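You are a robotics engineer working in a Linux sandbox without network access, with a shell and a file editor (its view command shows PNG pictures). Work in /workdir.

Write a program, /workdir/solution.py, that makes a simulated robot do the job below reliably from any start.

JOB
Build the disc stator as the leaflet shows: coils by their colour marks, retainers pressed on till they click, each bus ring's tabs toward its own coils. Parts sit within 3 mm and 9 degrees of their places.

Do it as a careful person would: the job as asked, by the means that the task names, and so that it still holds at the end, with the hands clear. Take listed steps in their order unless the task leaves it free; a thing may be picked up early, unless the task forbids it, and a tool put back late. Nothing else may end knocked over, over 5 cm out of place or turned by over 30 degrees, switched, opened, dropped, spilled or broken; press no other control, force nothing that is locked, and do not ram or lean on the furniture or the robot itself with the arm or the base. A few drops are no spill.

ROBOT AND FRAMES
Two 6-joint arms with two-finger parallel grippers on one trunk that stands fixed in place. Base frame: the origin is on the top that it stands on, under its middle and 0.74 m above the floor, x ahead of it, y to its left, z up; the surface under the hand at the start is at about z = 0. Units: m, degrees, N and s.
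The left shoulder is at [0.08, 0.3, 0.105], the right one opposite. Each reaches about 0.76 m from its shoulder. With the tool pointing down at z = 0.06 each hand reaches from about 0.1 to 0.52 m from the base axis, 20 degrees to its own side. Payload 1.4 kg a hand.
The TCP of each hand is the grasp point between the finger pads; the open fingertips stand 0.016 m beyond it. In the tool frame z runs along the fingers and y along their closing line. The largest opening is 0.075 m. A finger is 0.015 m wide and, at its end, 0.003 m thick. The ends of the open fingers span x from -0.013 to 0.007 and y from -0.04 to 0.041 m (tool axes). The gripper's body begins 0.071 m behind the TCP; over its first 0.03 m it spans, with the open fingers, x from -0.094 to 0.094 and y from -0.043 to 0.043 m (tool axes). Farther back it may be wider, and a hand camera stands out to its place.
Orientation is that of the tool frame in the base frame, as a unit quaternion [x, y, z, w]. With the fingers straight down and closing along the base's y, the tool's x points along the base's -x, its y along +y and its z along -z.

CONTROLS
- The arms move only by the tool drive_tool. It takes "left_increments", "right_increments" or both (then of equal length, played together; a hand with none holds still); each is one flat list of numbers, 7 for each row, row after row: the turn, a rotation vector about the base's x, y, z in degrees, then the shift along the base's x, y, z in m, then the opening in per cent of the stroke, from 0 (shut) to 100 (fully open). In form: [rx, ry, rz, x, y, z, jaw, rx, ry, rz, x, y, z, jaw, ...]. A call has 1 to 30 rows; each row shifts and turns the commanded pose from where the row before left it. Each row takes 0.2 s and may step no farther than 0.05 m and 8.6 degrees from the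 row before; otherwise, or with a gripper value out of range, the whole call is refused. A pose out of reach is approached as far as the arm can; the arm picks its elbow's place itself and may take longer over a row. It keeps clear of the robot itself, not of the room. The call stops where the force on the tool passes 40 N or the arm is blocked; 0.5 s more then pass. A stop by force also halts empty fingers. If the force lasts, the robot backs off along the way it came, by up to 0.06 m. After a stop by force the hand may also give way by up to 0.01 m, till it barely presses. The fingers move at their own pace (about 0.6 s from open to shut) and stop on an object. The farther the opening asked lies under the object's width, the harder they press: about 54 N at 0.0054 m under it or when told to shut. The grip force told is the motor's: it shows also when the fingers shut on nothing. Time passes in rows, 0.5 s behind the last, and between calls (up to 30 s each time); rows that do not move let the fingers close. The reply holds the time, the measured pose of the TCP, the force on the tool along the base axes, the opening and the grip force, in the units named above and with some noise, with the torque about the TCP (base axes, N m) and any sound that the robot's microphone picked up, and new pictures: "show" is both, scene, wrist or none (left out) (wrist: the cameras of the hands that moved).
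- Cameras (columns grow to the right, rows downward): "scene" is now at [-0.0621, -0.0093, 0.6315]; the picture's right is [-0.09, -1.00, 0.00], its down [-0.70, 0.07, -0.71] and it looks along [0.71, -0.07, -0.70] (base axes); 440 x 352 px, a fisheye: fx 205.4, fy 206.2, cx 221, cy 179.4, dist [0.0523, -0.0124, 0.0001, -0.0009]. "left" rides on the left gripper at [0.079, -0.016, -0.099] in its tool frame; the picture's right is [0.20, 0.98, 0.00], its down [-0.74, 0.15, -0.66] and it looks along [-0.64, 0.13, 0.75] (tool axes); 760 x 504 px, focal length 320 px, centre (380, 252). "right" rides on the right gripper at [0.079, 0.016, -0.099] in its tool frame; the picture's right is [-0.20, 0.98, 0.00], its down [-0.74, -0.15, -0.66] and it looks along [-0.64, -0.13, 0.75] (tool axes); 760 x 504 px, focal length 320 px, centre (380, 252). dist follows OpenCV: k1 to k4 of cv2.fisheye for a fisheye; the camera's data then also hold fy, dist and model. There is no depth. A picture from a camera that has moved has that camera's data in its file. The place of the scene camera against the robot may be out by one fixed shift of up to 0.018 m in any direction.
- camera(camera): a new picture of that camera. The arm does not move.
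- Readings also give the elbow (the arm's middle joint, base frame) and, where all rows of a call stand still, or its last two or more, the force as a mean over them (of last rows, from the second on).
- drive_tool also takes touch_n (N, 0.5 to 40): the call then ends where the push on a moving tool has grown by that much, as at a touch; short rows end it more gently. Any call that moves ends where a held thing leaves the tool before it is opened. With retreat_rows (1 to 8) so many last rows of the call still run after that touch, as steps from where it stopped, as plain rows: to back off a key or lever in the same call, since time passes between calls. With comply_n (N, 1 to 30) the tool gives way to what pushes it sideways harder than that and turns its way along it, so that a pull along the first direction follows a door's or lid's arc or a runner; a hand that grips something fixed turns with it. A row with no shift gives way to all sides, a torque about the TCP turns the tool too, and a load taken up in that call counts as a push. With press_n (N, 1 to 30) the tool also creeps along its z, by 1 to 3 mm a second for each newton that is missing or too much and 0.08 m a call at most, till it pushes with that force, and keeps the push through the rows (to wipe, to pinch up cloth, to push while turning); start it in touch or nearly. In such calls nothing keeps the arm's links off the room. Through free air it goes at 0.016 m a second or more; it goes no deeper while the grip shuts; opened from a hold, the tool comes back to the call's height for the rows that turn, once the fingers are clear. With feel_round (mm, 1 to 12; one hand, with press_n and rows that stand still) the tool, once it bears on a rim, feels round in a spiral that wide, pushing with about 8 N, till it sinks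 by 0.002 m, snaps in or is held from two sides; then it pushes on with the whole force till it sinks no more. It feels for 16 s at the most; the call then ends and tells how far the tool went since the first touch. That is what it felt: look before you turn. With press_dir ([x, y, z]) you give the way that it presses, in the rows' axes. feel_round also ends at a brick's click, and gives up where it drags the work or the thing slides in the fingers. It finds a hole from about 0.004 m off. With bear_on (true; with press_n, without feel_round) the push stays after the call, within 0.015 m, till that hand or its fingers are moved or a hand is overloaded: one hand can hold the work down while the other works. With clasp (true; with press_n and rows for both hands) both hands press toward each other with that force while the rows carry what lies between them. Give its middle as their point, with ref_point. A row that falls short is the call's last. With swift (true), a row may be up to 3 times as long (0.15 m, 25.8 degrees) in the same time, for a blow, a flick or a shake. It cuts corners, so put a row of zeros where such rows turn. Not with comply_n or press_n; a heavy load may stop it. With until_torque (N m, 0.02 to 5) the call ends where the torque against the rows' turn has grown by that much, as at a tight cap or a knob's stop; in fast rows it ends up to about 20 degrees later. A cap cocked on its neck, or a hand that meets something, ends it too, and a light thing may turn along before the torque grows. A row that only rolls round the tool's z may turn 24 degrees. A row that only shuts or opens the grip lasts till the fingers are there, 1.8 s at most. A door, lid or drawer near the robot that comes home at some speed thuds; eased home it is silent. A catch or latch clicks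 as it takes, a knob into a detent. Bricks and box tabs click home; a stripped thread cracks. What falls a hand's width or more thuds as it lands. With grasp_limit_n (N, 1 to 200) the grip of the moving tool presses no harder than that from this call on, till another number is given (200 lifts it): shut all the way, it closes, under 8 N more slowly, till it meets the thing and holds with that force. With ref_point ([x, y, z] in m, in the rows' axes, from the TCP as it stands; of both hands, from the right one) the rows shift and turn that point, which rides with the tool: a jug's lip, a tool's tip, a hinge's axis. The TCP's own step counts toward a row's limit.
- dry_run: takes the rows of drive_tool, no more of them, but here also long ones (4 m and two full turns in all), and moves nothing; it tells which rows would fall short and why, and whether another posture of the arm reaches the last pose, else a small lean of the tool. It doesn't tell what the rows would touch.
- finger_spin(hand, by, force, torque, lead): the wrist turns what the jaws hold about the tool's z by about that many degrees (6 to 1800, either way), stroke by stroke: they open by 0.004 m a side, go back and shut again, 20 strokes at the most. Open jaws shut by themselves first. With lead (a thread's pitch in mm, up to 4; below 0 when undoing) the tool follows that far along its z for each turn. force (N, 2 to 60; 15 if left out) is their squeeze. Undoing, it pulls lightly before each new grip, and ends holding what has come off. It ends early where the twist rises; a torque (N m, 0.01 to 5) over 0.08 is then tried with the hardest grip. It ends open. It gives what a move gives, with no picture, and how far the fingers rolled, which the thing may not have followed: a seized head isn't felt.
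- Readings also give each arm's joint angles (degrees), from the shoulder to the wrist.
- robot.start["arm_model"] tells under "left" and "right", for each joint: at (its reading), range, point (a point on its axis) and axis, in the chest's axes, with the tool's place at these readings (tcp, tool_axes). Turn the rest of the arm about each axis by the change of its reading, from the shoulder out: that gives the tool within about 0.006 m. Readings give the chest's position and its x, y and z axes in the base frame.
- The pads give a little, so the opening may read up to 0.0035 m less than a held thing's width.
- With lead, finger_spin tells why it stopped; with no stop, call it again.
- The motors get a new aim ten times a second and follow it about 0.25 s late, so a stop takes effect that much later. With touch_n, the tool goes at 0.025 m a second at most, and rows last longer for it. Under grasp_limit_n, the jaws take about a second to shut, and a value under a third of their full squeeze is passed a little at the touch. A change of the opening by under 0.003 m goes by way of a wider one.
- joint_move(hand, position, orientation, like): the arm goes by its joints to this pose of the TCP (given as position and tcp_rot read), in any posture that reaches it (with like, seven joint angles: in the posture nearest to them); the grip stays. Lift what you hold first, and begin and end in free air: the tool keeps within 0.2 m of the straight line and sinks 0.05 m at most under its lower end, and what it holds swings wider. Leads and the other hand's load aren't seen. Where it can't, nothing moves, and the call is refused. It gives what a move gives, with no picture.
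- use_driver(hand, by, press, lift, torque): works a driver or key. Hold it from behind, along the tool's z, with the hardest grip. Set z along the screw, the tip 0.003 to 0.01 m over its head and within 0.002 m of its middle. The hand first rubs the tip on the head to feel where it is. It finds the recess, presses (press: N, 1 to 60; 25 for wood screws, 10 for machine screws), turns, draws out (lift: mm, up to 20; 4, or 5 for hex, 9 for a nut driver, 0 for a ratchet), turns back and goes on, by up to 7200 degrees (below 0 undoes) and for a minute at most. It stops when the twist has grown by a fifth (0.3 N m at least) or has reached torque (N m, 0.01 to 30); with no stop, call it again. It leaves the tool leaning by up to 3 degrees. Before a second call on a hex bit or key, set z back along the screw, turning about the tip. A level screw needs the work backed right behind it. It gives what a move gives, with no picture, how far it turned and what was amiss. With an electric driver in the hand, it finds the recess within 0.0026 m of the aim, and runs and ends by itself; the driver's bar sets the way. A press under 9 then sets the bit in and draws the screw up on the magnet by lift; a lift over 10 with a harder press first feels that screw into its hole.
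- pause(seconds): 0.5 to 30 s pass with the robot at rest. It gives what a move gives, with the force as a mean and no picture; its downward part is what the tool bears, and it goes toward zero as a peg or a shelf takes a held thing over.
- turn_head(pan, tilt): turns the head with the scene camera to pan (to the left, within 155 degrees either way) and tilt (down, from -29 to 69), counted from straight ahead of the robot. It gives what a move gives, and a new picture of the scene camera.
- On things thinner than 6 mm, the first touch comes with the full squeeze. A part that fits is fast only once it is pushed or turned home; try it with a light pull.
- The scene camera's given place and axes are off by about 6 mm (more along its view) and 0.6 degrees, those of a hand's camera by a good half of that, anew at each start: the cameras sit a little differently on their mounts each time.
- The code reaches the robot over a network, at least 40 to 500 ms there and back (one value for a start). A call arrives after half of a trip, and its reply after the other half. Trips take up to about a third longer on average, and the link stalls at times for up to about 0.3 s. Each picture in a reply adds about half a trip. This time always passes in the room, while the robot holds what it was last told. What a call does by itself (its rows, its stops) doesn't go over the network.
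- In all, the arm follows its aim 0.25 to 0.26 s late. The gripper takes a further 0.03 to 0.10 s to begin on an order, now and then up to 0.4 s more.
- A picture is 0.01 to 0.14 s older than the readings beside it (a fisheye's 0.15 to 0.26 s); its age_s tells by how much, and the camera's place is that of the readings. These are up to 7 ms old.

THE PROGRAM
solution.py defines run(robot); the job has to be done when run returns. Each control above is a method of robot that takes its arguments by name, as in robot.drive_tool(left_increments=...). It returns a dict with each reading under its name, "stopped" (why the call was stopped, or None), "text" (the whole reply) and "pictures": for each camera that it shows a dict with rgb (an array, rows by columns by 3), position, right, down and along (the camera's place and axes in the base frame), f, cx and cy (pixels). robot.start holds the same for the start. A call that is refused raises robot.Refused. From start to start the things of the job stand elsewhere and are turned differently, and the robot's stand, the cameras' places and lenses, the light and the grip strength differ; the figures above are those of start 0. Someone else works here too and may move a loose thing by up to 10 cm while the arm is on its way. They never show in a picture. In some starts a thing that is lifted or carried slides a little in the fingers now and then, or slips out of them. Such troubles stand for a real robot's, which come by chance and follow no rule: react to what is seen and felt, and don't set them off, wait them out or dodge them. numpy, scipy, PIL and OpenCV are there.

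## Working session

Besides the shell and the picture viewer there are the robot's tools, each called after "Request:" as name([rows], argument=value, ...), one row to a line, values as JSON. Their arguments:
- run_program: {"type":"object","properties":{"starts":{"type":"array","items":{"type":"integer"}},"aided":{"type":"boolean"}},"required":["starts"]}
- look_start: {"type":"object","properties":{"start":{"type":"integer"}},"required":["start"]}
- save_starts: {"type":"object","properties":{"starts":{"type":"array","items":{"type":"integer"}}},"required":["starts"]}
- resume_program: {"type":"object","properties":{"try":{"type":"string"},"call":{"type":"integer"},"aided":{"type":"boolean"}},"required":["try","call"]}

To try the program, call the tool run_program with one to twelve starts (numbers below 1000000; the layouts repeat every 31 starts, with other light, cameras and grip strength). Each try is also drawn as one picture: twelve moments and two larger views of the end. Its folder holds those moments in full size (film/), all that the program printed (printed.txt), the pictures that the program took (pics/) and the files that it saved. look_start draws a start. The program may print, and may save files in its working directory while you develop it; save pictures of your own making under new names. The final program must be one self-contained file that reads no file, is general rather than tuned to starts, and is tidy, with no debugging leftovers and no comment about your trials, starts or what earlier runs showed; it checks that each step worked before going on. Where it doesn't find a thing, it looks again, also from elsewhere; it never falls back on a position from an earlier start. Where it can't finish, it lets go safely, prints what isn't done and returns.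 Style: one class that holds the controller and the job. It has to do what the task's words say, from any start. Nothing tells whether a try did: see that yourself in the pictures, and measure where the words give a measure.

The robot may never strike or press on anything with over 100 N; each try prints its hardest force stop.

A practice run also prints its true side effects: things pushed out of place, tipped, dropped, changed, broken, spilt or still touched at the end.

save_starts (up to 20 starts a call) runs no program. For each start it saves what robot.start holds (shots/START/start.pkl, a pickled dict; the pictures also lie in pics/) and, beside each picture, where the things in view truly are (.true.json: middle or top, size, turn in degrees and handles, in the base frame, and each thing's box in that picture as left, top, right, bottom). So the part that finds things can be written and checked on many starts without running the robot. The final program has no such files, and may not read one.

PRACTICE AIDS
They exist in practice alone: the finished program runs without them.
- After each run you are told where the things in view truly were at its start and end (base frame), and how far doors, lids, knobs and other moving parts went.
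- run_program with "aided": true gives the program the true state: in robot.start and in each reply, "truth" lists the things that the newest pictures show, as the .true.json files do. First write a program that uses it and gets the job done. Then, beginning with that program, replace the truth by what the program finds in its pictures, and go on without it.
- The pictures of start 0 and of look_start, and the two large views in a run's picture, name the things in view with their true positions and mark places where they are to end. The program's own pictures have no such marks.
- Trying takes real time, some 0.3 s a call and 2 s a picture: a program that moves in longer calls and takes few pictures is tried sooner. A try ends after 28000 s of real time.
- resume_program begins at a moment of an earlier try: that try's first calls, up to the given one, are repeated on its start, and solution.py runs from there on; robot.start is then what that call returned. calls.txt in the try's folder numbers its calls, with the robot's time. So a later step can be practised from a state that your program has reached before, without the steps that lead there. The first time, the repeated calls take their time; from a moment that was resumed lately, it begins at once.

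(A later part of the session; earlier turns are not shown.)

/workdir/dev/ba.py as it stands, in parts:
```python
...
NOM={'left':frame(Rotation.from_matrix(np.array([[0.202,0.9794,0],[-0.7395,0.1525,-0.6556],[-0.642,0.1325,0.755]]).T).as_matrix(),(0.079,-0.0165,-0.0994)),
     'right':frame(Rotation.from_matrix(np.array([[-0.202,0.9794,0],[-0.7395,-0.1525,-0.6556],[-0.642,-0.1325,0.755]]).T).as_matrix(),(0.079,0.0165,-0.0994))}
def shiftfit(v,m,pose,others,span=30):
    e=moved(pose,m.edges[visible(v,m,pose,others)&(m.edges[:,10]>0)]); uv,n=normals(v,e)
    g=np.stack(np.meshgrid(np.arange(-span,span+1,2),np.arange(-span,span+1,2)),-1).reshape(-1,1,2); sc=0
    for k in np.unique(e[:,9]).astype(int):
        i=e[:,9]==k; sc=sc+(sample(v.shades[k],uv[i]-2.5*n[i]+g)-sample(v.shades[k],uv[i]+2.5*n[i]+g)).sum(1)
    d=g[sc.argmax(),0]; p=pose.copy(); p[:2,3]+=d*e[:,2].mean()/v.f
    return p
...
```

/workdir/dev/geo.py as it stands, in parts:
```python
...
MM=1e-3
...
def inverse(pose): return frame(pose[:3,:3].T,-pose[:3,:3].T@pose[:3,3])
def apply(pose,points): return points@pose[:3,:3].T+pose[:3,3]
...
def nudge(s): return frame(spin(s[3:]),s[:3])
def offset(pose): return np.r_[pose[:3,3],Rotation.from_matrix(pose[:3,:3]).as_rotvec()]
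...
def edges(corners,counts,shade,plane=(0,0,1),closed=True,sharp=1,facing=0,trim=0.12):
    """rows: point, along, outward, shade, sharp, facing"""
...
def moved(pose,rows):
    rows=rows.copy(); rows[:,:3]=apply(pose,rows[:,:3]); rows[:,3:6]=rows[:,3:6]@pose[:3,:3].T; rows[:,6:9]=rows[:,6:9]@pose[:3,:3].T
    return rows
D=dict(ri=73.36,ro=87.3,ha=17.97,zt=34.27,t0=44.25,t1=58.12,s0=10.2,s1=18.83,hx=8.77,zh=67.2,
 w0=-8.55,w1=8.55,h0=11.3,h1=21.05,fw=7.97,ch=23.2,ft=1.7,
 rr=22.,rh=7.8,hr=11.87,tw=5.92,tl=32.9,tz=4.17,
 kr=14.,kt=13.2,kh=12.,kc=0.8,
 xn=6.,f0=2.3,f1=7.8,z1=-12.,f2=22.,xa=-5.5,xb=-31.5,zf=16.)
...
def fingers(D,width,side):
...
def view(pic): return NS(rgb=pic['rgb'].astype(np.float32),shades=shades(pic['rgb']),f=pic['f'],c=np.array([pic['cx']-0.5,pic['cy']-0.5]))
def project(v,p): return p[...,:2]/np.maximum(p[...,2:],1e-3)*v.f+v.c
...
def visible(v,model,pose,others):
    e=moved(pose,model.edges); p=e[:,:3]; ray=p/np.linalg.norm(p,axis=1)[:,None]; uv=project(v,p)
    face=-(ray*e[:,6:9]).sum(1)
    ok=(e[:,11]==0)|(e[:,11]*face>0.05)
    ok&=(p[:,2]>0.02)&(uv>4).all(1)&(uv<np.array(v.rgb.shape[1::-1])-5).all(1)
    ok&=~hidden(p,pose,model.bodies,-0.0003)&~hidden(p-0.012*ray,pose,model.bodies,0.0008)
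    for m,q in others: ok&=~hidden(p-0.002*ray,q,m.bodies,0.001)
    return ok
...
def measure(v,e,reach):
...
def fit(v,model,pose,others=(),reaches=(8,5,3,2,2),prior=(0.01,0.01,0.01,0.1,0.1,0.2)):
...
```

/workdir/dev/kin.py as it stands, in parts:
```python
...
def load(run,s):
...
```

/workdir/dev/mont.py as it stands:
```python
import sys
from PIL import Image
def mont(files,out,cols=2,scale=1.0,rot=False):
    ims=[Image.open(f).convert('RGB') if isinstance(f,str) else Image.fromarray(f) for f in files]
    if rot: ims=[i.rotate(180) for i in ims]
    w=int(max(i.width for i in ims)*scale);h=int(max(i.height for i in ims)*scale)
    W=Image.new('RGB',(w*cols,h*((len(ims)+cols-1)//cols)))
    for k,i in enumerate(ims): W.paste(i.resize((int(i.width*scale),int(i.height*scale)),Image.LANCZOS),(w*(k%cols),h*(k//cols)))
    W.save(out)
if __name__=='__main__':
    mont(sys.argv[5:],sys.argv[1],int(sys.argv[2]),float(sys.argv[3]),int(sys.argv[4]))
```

```bash
cd /workdir/dev; cat > ba3.py <<'E'
from ba import *
L7=pickle.load(open('../runs/007_start0/log.pkl','rb'))
V=[(l['cam'],view(l['pictures'][l['cam']]),l[l['cam']+'_grip_width']) for l in L7 if l['tag']=='open' and l[l['cam']+'_grip_width']>0.01]
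X=pickle.load(open('X0.pkl','rb'))
keys=['f0','f1','z1','f2','xa','xb','zf']
for rep in range(3):
    obs=[]
    for h,v,w in V:
        m=fingers(D,w,NOM[h][1,3]); idx=np.where(visible(v,m,X[h],[]))[0]; q,n,ok=measure(v,moved(X[h],m.edges[idx]),2.5); obs.append((idx[ok],q[ok],n[ok]))
    def res(z):
        E=dict(D); E.update({k:D[k]+z[12+i] for i,k in enumerate(keys)}); out=[]
        for (h,v,w),(idx,q,n) in zip(V,obs):
            e=fingers(E,w,NOM[h][1,3]).edges[idx]; k=6*(h=='right')
            out.append(((project(v,apply(X[h]@nudge(z[k:k+6]*MM),e[:,:3]))-q)*n).sum(1))
        return np.r_[np.concatenate(out),z[:12]/30,z[12:]/5]
    r=least_squares(res,np.zeros(12+len(keys)),loss='cauchy',f_scale=0.4,diff_step=None,max_nfev=8)
    for i,k in enumerate(keys): D[k]=round(D[k]+r.x[12+i],2)
    for h in X: X[h]=X[h]@nudge(r.x[6*(h=='right'):][:6]*MM)
    print({k:float(D[k]) for k in keys},np.median(np.abs(r.fun)),(np.abs(r.fun)<1).mean(),[offset(inverse(X[h])@inverse(NOM[h]))*1000 for h in X])
A=[]
for s in range(31):
    st=pickle.load(open(f'../shots/{s}/start.pkl','rb'))
    for h in X:
        v=view(st['pictures'][h]); m=fingers(D,st[h+'_grip_width'],NOM[h][1,3]); r=fit(v,m,shiftfit(v,m,inverse(NOM[h]),[]),prior=[0.01]*3+[0.005]*3)
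        C=inverse(r.pose); A.append(np.r_[(C-NOM[h])[:3,3]*1e3,np.degrees(offset(C@inverse(NOM[h]))[3:]),r.share])
A=np.array(A); print(A[::2].mean(0),A[1::2].mean(0),A.std(0),A.min(0),A.max(0),sep='\n')
E
python3 ba3.py
```

```text
{'f0': 2.83, 'f1': 7.51, 'z1': -10.75, 'f2': 22.22, 'xa': -6.08, 'xb': -28.37, 'zf': 16.09} 0.10580366836468477 0.9845261121856866 [array([ 0.084, -4.08 ,  1.27 ,  1.913, -0.067,  1.351]), array([-0.609,  0.866, -5.104, -3.254, -0.517, -0.254])]
{'f0': 2.84, 'f1': 7.57, 'z1': -10.95, 'f2': 22.18, 'xa': -5.92, 'xb': -28.77, 'zf': 16.02} 0.09141395295377994 0.9932170542635659 [array([ 0.09 , -4.083,  1.196,  1.957,  0.25 ,  1.356]), array([-0.608,  0.871, -5.171, -3.387, -0.21 , -0.318])]
{'f0': 2.83, 'f1': 7.57, 'z1': -10.95, 'f2': 22.18, 'xa': -5.91, 'xb': -28.76, 'zf': 16.03} 0.08792049451763315 0.9941860465116279 [array([ 0.086, -4.084,  1.203,  1.951,  0.3  ,  1.295]), array([-0.613,  0.87 , -5.165, -3.406, -0.248, -0.318])]
[ 0.44   0.06   0.167  0.003  0.042 -0.029  0.967]
[-0.195 -0.495  0.88   0.061  0.008 -0.004  0.977]
[3.181 2.305 3.449 0.138 0.1   0.067 0.065]
[-6.415 -4.203 -6.565 -0.245 -0.175 -0.159  0.491]
[7.618 4.653 9.082 0.415 0.266 0.111 1.   ]
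```

```bash
cd /workdir; ls -la . dev runs; cat dev/base.py
```

```text
.:
total 40
drwxr-xr-x  8 agent agent 4096 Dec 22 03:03 .
drwxr-xr-x 22 root  root  4096 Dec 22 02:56 ..
drwxr-xr-x  2 agent agent 4096 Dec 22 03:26 dev
drwxr-xr-x  2 agent agent 4096 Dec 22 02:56 pics
drwxr-xr-x  9 agent agent 4096 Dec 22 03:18 runs
drwxr-xr-x 33 agent agent 4096 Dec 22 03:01 shots
-rw-r--r--  1 agent agent 4960 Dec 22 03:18 solution.py
drwxr-xr-x  3 agent agent 4096 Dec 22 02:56 start0
drwxr-xr-x  2 agent agent 4096 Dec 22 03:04 view

dev:
total 296
drwxr-xr-x 2 agent agent   4096 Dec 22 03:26 .
drwxr-xr-x 8 agent agent   4096 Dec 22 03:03 ..
-rw-r--r-- 1 agent agent    457 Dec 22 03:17 X0.pkl
-rw-r--r-- 1 agent agent   3923 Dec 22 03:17 ba.py
-rw-r--r-- 1 agent agent   1079 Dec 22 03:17 ba2.py
-rw-r--r-- 1 agent agent   1678 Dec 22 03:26 ba3.py
-rw-r--r-- 1 agent agent   3817 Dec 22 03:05 base.py
-rw-r--r-- 1 agent agent    897 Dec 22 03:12 fing.py
-rw-r--r-- 1 agent agent   1529 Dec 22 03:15 fing2.py
-rw-r--r-- 1 agent agent   9527 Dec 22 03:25 geo.py
-rw-r--r-- 1 agent agent 205800 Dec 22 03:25 kin.pkl
-rw-r--r-- 1 agent agent   1754 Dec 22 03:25 kin.py
-rw-r--r-- 1 agent agent   1028 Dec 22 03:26 kin2.py
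-rw-r--r-- 1 agent agent    972 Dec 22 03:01 lay.py
-rw-r--r-- 1 agent agent    246 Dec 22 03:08 leaf.py
-rw-r--r-- 1 agent agent    627 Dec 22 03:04 mont.py
-rw-r--r-- 1 agent agent    763 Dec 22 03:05 reach.py
-rw-r--r-- 1 agent agent   1330 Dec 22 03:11 sweep.py
-rw-r--r-- 1 agent agent    553 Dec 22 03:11 sweep2.py
-rw-r--r-- 1 agent agent   1742 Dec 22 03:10 vis0.py
-rw-r--r-- 1 agent agent   3466 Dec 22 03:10 yk.pkl
-rw-r--r-- 1 agent agent   3917 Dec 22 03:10 yk.py

runs:
total 36
drwxr-xr-x 9 agent agent 4096 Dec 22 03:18 .
drwxr-xr-x 8 agent agent 4096 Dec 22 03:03 ..
drwxr-xr-x 3 agent agent 4096 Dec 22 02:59 002_start1
drwxr-xr-x 4 agent agent 4096 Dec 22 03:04 004_start0
drwxr-xr-x 4 agent agent 4096 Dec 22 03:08 005_start0
drwxr-xr-x 4 agent agent 4096 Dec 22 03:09 006_start0
drwxr-xr-x 4 agent agent 4096 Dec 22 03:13 007_start0
drwxr-xr-x 4 agent agent 4096 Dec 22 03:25 008_start1
drwxr-xr-x 4 agent agent 4096 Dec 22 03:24 008_start5
import numpy as np, pickle, time
from scipy.spatial.transform import Rotation as Rot
from PIL import Image
DOWN=np.array([[-1.,0,0],[0,1,0],[0,0,-1]])
def ori(yaw=0,pitch=0,roll=0):
    return Rot.from_euler('z',yaw,degrees=True).as_matrix()@Rot.from_euler('y',-pitch,degrees=True).as_matrix()@Rot.from_euler('x',roll,degrees=True).as_matrix()@DOWN
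def rotv(v):
    return Rot.from_rotvec(v).as_matrix()
class Kin:
    def __init__(s,start,h):
        m=start['arm_model'][h]; k=[0,1,3,4,5,6]; s.k=k
        c=np.array(start['chest position'])
        s.q0=np.radians(np.array(m['at'])[k]); s.rng=np.radians(np.array(m['range'])[k])
        s.pt=np.array(m['point'])[k]+c; s.ax=np.array(m['axis'])[k]; s.ax/=np.linalg.norm(s.ax,axis=1)[:,None]
        s.p=np.array(m['tcp'])+c; s.R=Rot.from_matrix(np.array(m['tool_axes']).T).as_matrix()
    def fk(s,q,jac=False):
        R=np.eye(3);t=np.zeros(3);A=[];P=[]
        for i in range(6):
            A.append(R@s.ax[i]);P.append(R@s.pt[i]+t)
            r=rotv(s.ax[i]*(q[i]-s.q0[i])); t=R@(s.pt[i]-r@s.pt[i])+t; R=R@r
        p=R@s.p+t; Q=R@s.R
        if not jac: return p,Q
        A=np.array(A);P=np.array(P)
        return p,Q,np.vstack([np.cross(A,p-P).T,A.T]),P
    def ik(s,p,R,q=None):
        q=s.q0.copy() if q is None else q.copy()
        for it in range(60):
            a,Q,J,_=s.fk(q,True)
            e=np.r_[p-a,0.2*Rot.from_matrix(R@Q.T).as_rotvec()]; J=J.copy();J[3:]*=0.2
            if np.linalg.norm(e)<1e-5: break
            d=np.linalg.solve(J.T@J+1e-5*np.eye(6),J.T@e); q+=d*min(1,0.4/np.abs(d).max())
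        mg=np.degrees(np.minimum(q-s.rng[:,0],s.rng[:,1]-q))
        return q,(mg.min() if np.linalg.norm(e)<1e-3 else -99)
class X:
    def __init__(s,robot):
        s.r=robot; s.last=robot.start; s.log=[]
        s.cmd={h:[np.array(s.last[h+'_position']),Rot.from_quat(s.last[h+'_tcp_rot']).as_matrix()] for h in('left','right')}
        s.jaw={'left':100,'right':100}
        s.kin={h:Kin(robot.start,h) for h in s.jaw} if 'arm_model' in robot.start else None
    def pose(s,h):
        return np.array(s.last[h+'_position']),Rot.from_quat(s.last[h+'_tcp_rot']).as_matrix()
    def q(s,h):
        return np.radians(np.array(s.last[h+'_joint angles'])[[0,1,3,4,5,6]])
    def go(s,h,p,R=None,jaw=None,step=0.03,still=1,**kw):
        p0,R0=s.cmd[h]
        if R is None: R=R0
        if jaw is not None: s.jaw[h]=jaw
        p=np.array(p,float)
        rv=Rot.from_matrix(R@R0.T).as_rotvec(degrees=True)
        n=max(1,int(np.ceil(max(np.linalg.norm(p-p0)/step,np.linalg.norm(rv)/8))))
        q=s.q(h)
        for i in range(1,n+1):
            q,mg=s.kin[h].ik(p0+(p-p0)*i/n,rotv(np.radians(rv)*i/n)@R0,q)
            if mg<1.5:
                print('SKIP',h,p,i,n,np.degrees(q).round(),mg); return None
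        rows=[list(rv/n)+list((p-p0)/n)+[s.jaw[h]]]*n+[[0]*6+[s.jaw[h]]]*still
        while rows:
            s.last=s.r.drive_tool(**{h+'_increments':[float(v) for r in rows[:30] for v in r]},**kw); rows=rows[30:]
        s.cmd[h]=[p,R]
        q,Q=s.pose(h)
        print(h,'t',s.last['time'],'cmd',p.round(4),'err mm',((q-p)*1000).round(1),'rot err',Rot.from_matrix(Q@R.T).as_rotvec(degrees=True).round(2),'F',s.last[h+'_ft_force'],'w',s.last[h+'_grip_width'],s.last['stopped'])
        if s.last['stopped'] or np.linalg.norm(q-p)>0.008:
            print(s.last['text']); s.cmd[h]=[q,Q]
        return s.last
    def snap(s,cam,tag=''):
        r=s.r.camera(camera=cam)
        d={k:v for k,v in r.items()}
        for k,v in s.last.items():
            if k not in d: d[k]=v
        d['tag']=tag; d['cam']=cam; d['cmd']=s.cmd.get(cam)
        s.log.append(d)
        return r
    def gs(s,h,p,R=None,tag='',**kw):
        if s.go(h,p,R,**kw): s.snap(h,tag)
    def save(s):
        pickle.dump(s.log,open('log.pkl','wb'))
```

```bash
cd /workdir; cat dev/geo.py
```

```text
from types import SimpleNamespace as NS
import cv2
import numpy as np
from scipy.spatial import ConvexHull
from scipy.spatial.transform import Rotation
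MM=1e-3
RED,YELLOW,BLUE,WHITE,COPPER,DARK,PLAIN=range(7)
def frame(turn=None,place=(0,0,0)):
    pose=np.eye(4)
    if turn is not None: pose[:3,:3]=turn
    pose[:3,3]=place
    return pose
def inverse(pose): return frame(pose[:3,:3].T,-pose[:3,:3].T@pose[:3,3])
def apply(pose,points): return points@pose[:3,:3].T+pose[:3,3]
def spin(v): return cv2.Rodrigues(np.asarray(v,float))[0]
def flat(x=0,y=0,z=0,yaw=0): return frame(spin([0,0,np.radians(yaw)]),(x,y,z))
def nudge(s): return frame(spin(s[3:]),s[:3])
def offset(pose): return np.r_[pose[:3,3],Rotation.from_matrix(pose[:3,:3]).as_rotvec()]
def arc(radius,start,end,count,centre=(0,0)):
    a=np.radians(np.linspace(start,end,count))
    return np.c_[np.cos(a),np.sin(a)]*radius+centre
def polygon(radius,sides): return arc(radius,0,360,sides+1)[:-1]
def trapezoid(inner,outer,short,long): return np.array([[inner,-short],[outer,-long],[outer,long],[inner,short]])
def lifted(outline,z): return np.c_[outline,np.full(len(outline),z)]*MM
def solid(*corners):
    return np.unique(ConvexHull(np.vstack(corners)).equations.round(6),axis=0)
def prism(outline,bottom,top): return solid(lifted(outline,bottom),lifted(outline,top))
def edges(corners,counts,shade,plane=(0,0,1),closed=True,sharp=1,facing=0,trim=0.12):
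    """rows: point, along, outward, shade, sharp, facing"""
    rows=[]
    ends=np.roll(corners,-1,axis=0)
    for a,b,n in zip(corners if closed else corners[:-1],ends,np.broadcast_to(counts,len(corners)-(not closed))):
        along=(b-a)/np.linalg.norm(b-a); out=np.cross(along,plane); out/=np.linalg.norm(out)
        for t in (np.linspace(trim,1-trim,n) if n>1 else [0.5]*n):
            rows.append(np.r_[a+t*(b-a),along,out,shade,sharp,facing])
    return np.array(rows)
def rounded(window,width,steps):
    out=[]
    for k,c in enumerate(window):
        a,b=c-window[k-1],window[(k+1)%4]-c
        s=np.degrees(np.arctan2(-a[0],a[1])); e=s+(np.degrees(np.arctan2(-b[0],b[1]))-s)%360
        out.append(arc(width,s,e,steps+1,c))
    return np.vstack(out)
def moved(pose,rows):
    rows=rows.copy(); rows[:,:3]=apply(pose,rows[:,:3]); rows[:,3:6]=rows[:,3:6]@pose[:3,:3].T; rows[:,6:9]=rows[:,6:9]@pose[:3,:3].T
    return rows
D=dict(ri=73.36,ro=87.3,ha=17.97,zt=34.27,t0=44.25,t1=58.12,s0=10.2,s1=18.83,hx=8.77,zh=67.2,
 w0=-8.55,w1=8.55,h0=11.3,h1=21.05,fw=7.97,ch=23.2,ft=1.7,
 rr=22.,rh=7.8,hr=11.87,tw=5.92,tl=32.9,tz=4.17,
 kr=14.,kt=13.2,kh=12.,kc=0.8,
 xn=6.,f0=2.3,f1=7.8,z1=-12.,f2=22.,xa=-5.5,xb=-31.5,zf=16.)
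def yoke(D):
    d=NS(**D); rows=[];bodies=[]
    for k in range(6):
        seat=flat(yaw=60*k)
        mark=np.vstack([arc(d.ro,-d.ha,d.ha,17),arc(d.ri,d.ha,-d.ha,15)])
        top=trapezoid(d.t0,d.t1,d.s0,d.s1)
        rows+=[moved(seat,edges(lifted(mark,10),[1]*16+[6]+[1]*14+[6],k%3,trim=0.18)),moved(seat,edges(lifted(top,d.zt),[5,10,5,6],PLAIN,sharp=0))]
        base=trapezoid(42.7,59.5,11.2,20.5)
        bodies+=[solid(*[apply(seat,c) for c in(lifted(base,10),lifted(base,29),lifted(top,d.zt))]),solid(*[apply(seat,lifted(polygon(3.3,8)+(51,0),z)) for z in(34,41)])]
    rows.append(edges(lifted(polygon(d.hx,6),d.zh),4,PLAIN,sharp=0,trim=0.2))
    bodies+=[prism(polygon(15.3,12),10,37),solid(lifted(polygon(11.6,6),37),lifted(polygon(11.6,6),60),lifted(polygon(d.hx,6),d.zh))]
    return NS(edges=np.vstack(rows),bodies=bodies)
def coil(D,c):
    d=NS(**D); window=trapezoid(d.w0,d.w1,d.h0,d.h1); outer=rounded(window,d.fw,3); n=[0,0,0,9,1,1,1,18,1,1,1,9,0,0,0,10]
    rows=[edges(lifted(outer,d.ch),n,c,facing=-1,trim=0.05),edges(lifted(outer,d.ch-d.ft),n,c,facing=1,trim=0.05),edges(lifted(outer,0),n,c,facing=1,sharp=0,trim=0.05),
          edges(lifted(window[::-1],d.ch),[7,14,7,8],c,sharp=0)]
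    bodies=[prism(outer,0,d.ch)]+[prism(polygon(1,4)+(-12.6,y),d.ch,31) for y in(-10,10)]
    return NS(edges=np.vstack(rows),bodies=bodies)
def ring(D,c):
    d=NS(**D); rim=polygon(d.rr,60); tab=np.array([[23,-d.tw],[d.tl,-d.tw],[d.tl,d.tw],[23,d.tw]])
    rows=[edges(lifted(rim,d.rh),1,c,facing=-1),edges(lifted(rim,d.rh),1,c,facing=1,sharp=0),edges(lifted(rim,0),1,c,facing=1),edges(lifted(polygon(d.hr,6)[::-1],d.rh),6,c,sharp=0,trim=0.15)]
    rows+=[edges(lifted(s*tab,d.tz),5,COPPER,closed=False,trim=0.2) for s in(1,-1)]
    return NS(edges=np.vstack(rows),bodies=[prism(polygon(d.rr,24),0,d.rh),prism(np.vstack([tab,-tab]),d.tz-1,d.tz)])
def retainer(D):
    d=NS(**D); rim=polygon(d.kr,60)
    rows=[edges(lifted(polygon(d.kt,60),d.kh),1,WHITE,facing=-1),edges(lifted(rim,d.kh-d.kc),1,WHITE,facing=1,sharp=0),edges(lifted(rim,0),1,WHITE,facing=1)]
    return NS(edges=np.vstack(rows),bodies=[solid(lifted(polygon(d.kr,24),0),lifted(polygon(d.kr,24),d.kh-d.kc),lifted(polygon(d.kt,24),d.kh))])
def fingers(D,width,side):
    d=NS(**D); rows=[];bodies=[]
    for s in(-1,1):
        def at(*p): return np.array(p)*(1,s,1)*MM+(0,s*width/2,0)
        outer=at((d.xn,d.f0,d.zf),(d.xn,d.f1,d.z1),(d.xn,d.f2,-46)); far=at((d.xn-2,0,d.zf),(d.xa,0,d.zf),(d.xb,0,-13)); near=at((d.xn,0,d.zf),(d.xn,0,-20))
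        rows.append(edges(outer,[14,20],DARK,(-s,0,0),closed=False,trim=0.1))
        if s*side<width/2-0.006: rows.append(edges(far,[4,20],DARK,(0,s,0) if 0 else (0,1,0),closed=False,trim=0.15))
        bodies+=[solid(outer[:2],far,near,at((d.xa,d.f0,d.zf),(d.xb,d.f1,-13))),solid(outer[1:],far[2:],at((d.xn,0,-12),(d.xn,0,-70),(d.xn,25,-70),(d.xn,25,-50),(-80,0,-70),(-80,25,-70),(d.xb,d.f1,-13)))]
    r=np.vstack(rows); 
    inner=np.abs(np.abs(r[:,1])-width/2)<1e-6; r[:,6:9]=0; r[:,7]=np.sign(r[:,1])*np.where(inner,-1,1)
    return NS(edges=r,bodies=bodies)
def shades(rgb):
    a=rgb.astype(np.float32)+2; r,g,b=cv2.split(a); top=a.max(2); low=a.min(2)
    ramp=lambda v,lo,hi:np.clip((v-lo)/(hi-lo),0,1)
    sat=1-low/top; warm=(g-b)/np.maximum(r-b,1)
    return np.stack([ramp(1-np.maximum(g,b)/r,0.2,0.6)*ramp(warm,0.3,0.15),ramp(1-b/np.minimum(r,g*1.2),0.25,0.6)*ramp(warm,0.45,0.65),ramp(1-r/b,0.35,0.65),
        ramp(low,np.median(top)*1.0,np.median(top)*1.3)*ramp(sat,0.35,0.22),ramp(1-b/r,0.15,0.4)*ramp(warm,0.1,0.22)*ramp(warm,0.65,0.5),ramp(top,85,45),np.ones_like(r)])
def view(pic): return NS(rgb=pic['rgb'].astype(np.float32),shades=shades(pic['rgb']),f=pic['f'],c=np.array([pic['cx']-0.5,pic['cy']-0.5]))
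def project(v,p): return p[...,:2]/np.maximum(p[...,2:],1e-3)*v.f+v.c
def sample(img,uv):
    uv=uv.astype(np.float32); return cv2.remap(img,uv[...,0],uv[...,1],cv2.INTER_LINEAR,borderMode=cv2.BORDER_REPLICATE)
def hidden(points,pose,bodies,margin):
    back=inverse(pose); p=apply(back,points); out=np.zeros(len(p),bool)
    for planes in bodies:
        f0=p@planes[:,:3].T+planes[:,3]-margin; f1=back[:3,3]@planes[:,:3].T+planes[:,3]-margin
        t=f0/np.where(np.abs(f0-f1)<1e-9,1e-9,f0-f1)
        enter=np.where(f0>0,np.where(f1<=0,t,2),0).max(1); leave=np.where((f0<=0)&(f1>0),t,1).min(1)
        out|=enter<leave
    return out
def visible(v,model,pose,others):
    e=moved(pose,model.edges); p=e[:,:3]; ray=p/np.linalg.norm(p,axis=1)[:,None]; uv=project(v,p)
    face=-(ray*e[:,6:9]).sum(1)
    ok=(e[:,11]==0)|(e[:,11]*face>0.05)
    ok&=(p[:,2]>0.02)&(uv>4).all(1)&(uv<np.array(v.rgb.shape[1::-1])-5).all(1)
    ok&=~hidden(p,pose,model.bodies,-0.0003)&~hidden(p-0.012*ray,pose,model.bodies,0.0008)
    for m,q in others: ok&=~hidden(p-0.002*ray,q,m.bodies,0.001)
    return ok
def normals(v,e):
    uv=project(v,e[:,:3]); t=project(v,e[:,:3]+1e-4*e[:,3:6])-uv; o=project(v,e[:,:3]+1e-4*e[:,6:9])-uv
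    n=np.c_[t[:,1],-t[:,0]]; n/=np.linalg.norm(n,axis=1)[:,None]+1e-12
    return uv,n*np.where((n*o).sum(1)<0,-1,1)[:,None]
def measure(v,e,reach):
    uv,n=normals(v,e); s=np.arange(-reach-2.5,reach+2.6,0.5); line=uv[:,None]+s[None,:,None]*n[:,None]
    side=np.c_[-n[:,1],n[:,0]][:,None]*0.8
    rgb=(sample(v.rgb,line-side)+sample(v.rgb,line)+sample(v.rgb,line+side))/3
    like=np.zeros(line.shape[:2],np.float32)
    for k in np.unique(e[:,9]).astype(int): like[e[:,9]==k]=sample(v.shades[k],line[e[:,9]==k])
    slope=np.linalg.norm(rgb[:,2:]-rgb[:,:-2],axis=2); mid=slope[:,3:-3]
    inside,outside=like[:,:-8],like[:,8:]
    gate=np.where(e[:,10:11]>0,inside-outside,inside)
    peak=(mid>=slope[:,2:-4])&(mid>slope[:,4:-2])&(gate>0.3)&(mid>5)
    score=peak*np.sqrt(mid)*gate*np.exp(-0.5*(s[4:-4]/reach)**2)
    j=score.argmax(1); i=np.arange(len(e)); a,b,c=slope[i,j+2],slope[i,j+3],slope[i,j+4]
    shift=s[j+4]+0.25*(a-c)/np.minimum(a-2*b+c,-1e-6)
    return uv+shift[:,None]*n,n,score[i,j]>0
def fit(v,model,pose,others=(),reaches=(8,5,3,2,2),prior=(0.01,0.01,0.01,0.1,0.1,0.2)):
    first=pose; hold=np.diag(1/np.square(prior))
    for reach in reaches:
        rows=model.edges[visible(v,model,pose,others)&((model.edges[:,10]>0)|(reach<=3))]
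        if len(rows)<8: return None
        q,n,ok=measure(v,moved(pose,rows),reach); p,q,n=rows[ok,:3],q[ok],n[ok]
        scale=max(0.35,reach/5)
        for _ in range(4):
            c=apply(pose,p); res=((project(v,c)-q)*n).sum(1)
            g=(np.c_[n,-(n*c[:,:2]).sum(1)/c[:,2]]*v.f/c[:,2:])@pose[:3,:3]
            J=np.c_[g,np.cross(p,g)]; w=1/(1+(res/scale)**2)/(3*scale)**2
            info=J.T@(w[:,None]*J)
            pose=pose@nudge(-np.linalg.solve(info+hold,J.T@(w*res)+hold@offset(inverse(first)@pose)))
    good=np.abs(res)<1
    return NS(pose=pose,info=info,count=good.sum(),share=good.sum()/len(rows),res=res,rows=rows[ok],q=q,n=n)
```

```bash
cd /workdir; cat dev/ba.py; cat dev/vis0.py; cat dev/mont.py
```

```text
from geo import *
import vis0,pickle,sys
from mont import mont
from scipy.optimize import least_squares
np.set_printoptions(suppress=True,linewidth=200,precision=3)
L=pickle.load(open('../runs/005_start0/log.pkl','rb'))
def ba(items,build,keys,D,intr=False,rounds=3):
    # items: [view,pose,others,arg]
    for it in range(rounds):
        obs=[]
        for x in items:
            m=build(D,x[3]); r=fit(x[0],m,x[1],x[2],(3,2,2)); x[1]=r.pose
            idx=np.where(visible(x[0],m,x[1],x[2]))[0]; q,n,ok=measure(x[0],moved(x[1],m.edges[idx]),2); obs.append((idx[ok],q[ok],n[ok]))
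        nk=len(keys)+4
        def res(z):
            E=dict(D); E.update({k:D[k]+z[4+i] for i,k in enumerate(keys)}); cache={}; out=[]
            for j,(x,(idx,q,n)) in enumerate(zip(items,obs)):
                if x[3] not in cache: cache[x[3]]=build(E,x[3]).edges
                e=cache[x[3]][idx]; v=NS(f=x[0].f+z[0]*intr,c=x[0].c+z[1:3]*intr)
                out.append(((project(v,apply(x[1]@nudge(z[nk+6*j:nk+6*j+6]*MM),e[:,:3]))-q)*n).sum(1)+z[3]*intr*(e[:,9]<PLAIN))
            return out
        z=np.zeros(nk+6*len(items))
        for k in range(4):
            r0=res(z); r=np.concatenate(r0); J=np.zeros((len(r),len(z))); st=np.cumsum([0]+[len(a) for a in r0])
            for i in range(nk):
                d=z.copy(); d[i]+=1e-2; J[:,i]=(np.concatenate(res(d))-r)/1e-2
            for i in range(6):
                d=z.copy(); d[nk+i::6]+=1e-2; c=(np.concatenate(res(d))-r)/1e-2
                for j in range(len(items)): J[st[j]:st[j+1],nk+6*j+i]=c[st[j]:st[j+1]]
            w=1/(1+(r/0.3)**2); H=J.T@(w[:,None]*J)+1e-4*np.eye(len(z)); z-=np.linalg.solve(H,J.T@(w*r)+1e-4*z)
        for i,k in enumerate(keys): D[k]=round(D[k]+z[4+i],3)
        print('intr',z[:4],{k:float(D[k]) for k in keys},'med',np.median(np.abs(r)).round(3),'inl',(np.abs(r)<1).mean().round(3),len(r))
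    print('sd',np.sqrt(np.diag(np.linalg.inv(H)))[:nk]*0.2)
def over(v,m,pose,others,scale=4,pad=15):
    e=moved(pose,m.edges[visible(v,m,pose,others)]); q,n,ok=measure(v,e,2); u=project(v,e[:,:3])
    return vis0.draw(v.rgb.astype(np.uint8),[u,q[ok]],scale,np.r_[u.min(0)-pad,u.max(0)+pad].astype(int))
NOM={'left':frame(Rotation.from_matrix(np.array([[0.202,0.9794,0],[-0.7395,0.1525,-0.6556],[-0.642,0.1325,0.755]]).T).as_matrix(),(0.079,-0.0165,-0.0994)),
     'right':frame(Rotation.from_matrix(np.array([[-0.202,0.9794,0],[-0.7395,-0.1525,-0.6556],[-0.642,-0.1325,0.755]]).T).as_matrix(),(0.079,0.0165,-0.0994))}
def shiftfit(v,m,pose,others,span=30):
    e=moved(pose,m.edges[visible(v,m,pose,others)&(m.edges[:,10]>0)]); uv,n=normals(v,e)
    g=np.stack(np.meshgrid(np.arange(-span,span+1,2),np.arange(-span,span+1,2)),-1).reshape(-1,1,2); sc=0
    for k in np.unique(e[:,9]).astype(int):
        i=e[:,9]==k; sc=sc+(sample(v.shades[k],uv[i]-2.5*n[i]+g)-sample(v.shades[k],uv[i]+2.5*n[i]+g)).sum(1)
    d=g[sc.argmax(),0]; p=pose.copy(); p[:2,3]+=d*e[:,2].mean()/v.f
    return p
if __name__=='__main__':
    X={}
    L7=pickle.load(open('../runs/007_start0/log.pkl','rb'))
    items=[]
    for l in L7:
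        if l['tag']!='open' or l[l['cam']+'_grip_width']<0.02: continue
        h=l['cam']; v=view(l['pictures'][h]); arg=(l[h+'_grip_width'],NOM[h][1,3]); m=fingers(D,*arg)
        r=fit(v,m,shiftfit(v,m,inverse(NOM[h]),[]),prior=[0.005]*3+[0.005]*3); print(h,r.share,offset(inverse(r.pose)@inverse(NOM[h]))*1000); X[h]=r.pose
        items.append([v,r.pose,[],arg])
    out=[over(items[0][0],fingers(D,*items[0][3]),items[0][1],[],2)]
    pickle.dump(X,open('X0.pkl','wb'))
    items=[]
    for i,M in pickle.load(open('yk.pkl','rb'))[0]:
        items.append([view(L[i]['pictures']['left']),M,[(fingers(D,0.075,0),X['left'])],0])
    ba(items,lambda D,a:yoke(D),['ri','ha','zt','t0','t1','s0','s1','hx','zh'],D,True,2)
    out.append(over(items[0][0],yoke(D),items[0][1],items[0][2],3))
    mont(out,'../view/a.png',2,0.85)
import numpy as np, cv2, pickle
from scipy.spatial.transform import Rotation as Rot
from scipy.optimize import least_squares
def T(R=np.eye(3),p=(0,0,0)):
    M=np.eye(4);M[:3,:3]=R;M[:3,3]=p;return M
def inv(M): return T(M[:3,:3].T,-M[:3,:3].T@M[:3,3])
def ap(M,P): return P@M[:3,:3].T+M[:3,3]
def rz(d): return Rot.from_euler('z',d,degrees=True).as_matrix()
def ex(v): return T(Rot.from_rotvec(v[3:]).as_matrix(),v[:3])
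def lg(M): return np.r_[M[:3,3],Rot.from_matrix(M[:3,:3]).as_rotvec()]
def camT(p): return T(Rot.from_matrix(np.c_[p['right'],p['down'],p['along']]).as_matrix(),p['position'])
def toolT(l,h): return T(Rot.from_quat(l[h+'_tcp_rot']).as_matrix(),l[h+'_position'])
def proj(P,f=320.3,c=(379.5,251.5)): return P[...,:2]/P[...,2:]*f+np.array(c)
def classes(rgb):
    a=rgb.astype(np.float32)+2
    R,G,B=a[...,0],a[...,1],a[...,2]
    return dict(red=np.clip(((R-np.maximum(G,B))/R)/0.7,0,1),yellow=np.clip(((np.minimum(R*0.85,G)-B)/R)/0.55,0,1),blue=np.clip(((B-np.maximum(R,G*0.8))/B)/0.55,0,1))
def samp(img,uv):
    return cv2.remap(img,uv[...,0].astype(np.float32),uv[...,1].astype(np.float32),cv2.INTER_LINEAR,borderMode=cv2.BORDER_REPLICATE)
def draw(rgb,pts,scale=3,box=None,cols=None,rot=True):
    im=cv2.resize(rgb,None,fx=scale,fy=scale,interpolation=cv2.INTER_CUBIC)
    cols=cols or [(0,255,0),(255,0,255),(0,255,255),(255,255,255)]
    for k,P in enumerate(pts):
        for u in P:
            if np.all(np.isfinite(u)) and abs(u).max()<2000: cv2.circle(im,tuple(np.round(((u+0.5)*scale-0.5)*16).astype(int)),12,cols[k%len(cols)],-1,cv2.LINE_AA,4)
    if box is not None:
        x0,y0,x1,y1=[int(max(0,v*scale)) for v in box]; im=im[y0:y1,x0:x1]
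    return np.ascontiguousarray(im[::-1,::-1]) if rot else im
import sys
from PIL import Image
def mont(files,out,cols=2,scale=1.0,rot=False):
    ims=[Image.open(f).convert('RGB') if isinstance(f,str) else Image.fromarray(f) for f in files]
    if rot: ims=[i.rotate(180) for i in ims]
    w=int(max(i.width for i in ims)*scale);h=int(max(i.height for i in ims)*scale)
    W=Image.new('RGB',(w*cols,h*((len(ims)+cols-1)//cols)))
    for k,i in enumerate(ims): W.paste(i.resize((int(i.width*scale),int(i.height*scale)),Image.LANCZOS),(w*(k%cols),h*(k//cols)))
    W.save(out)
if __name__=='__main__':
    mont(sys.argv[5:],sys.argv[1],int(sys.argv[2]),float(sys.argv[3]),int(sys.argv[4]))
```

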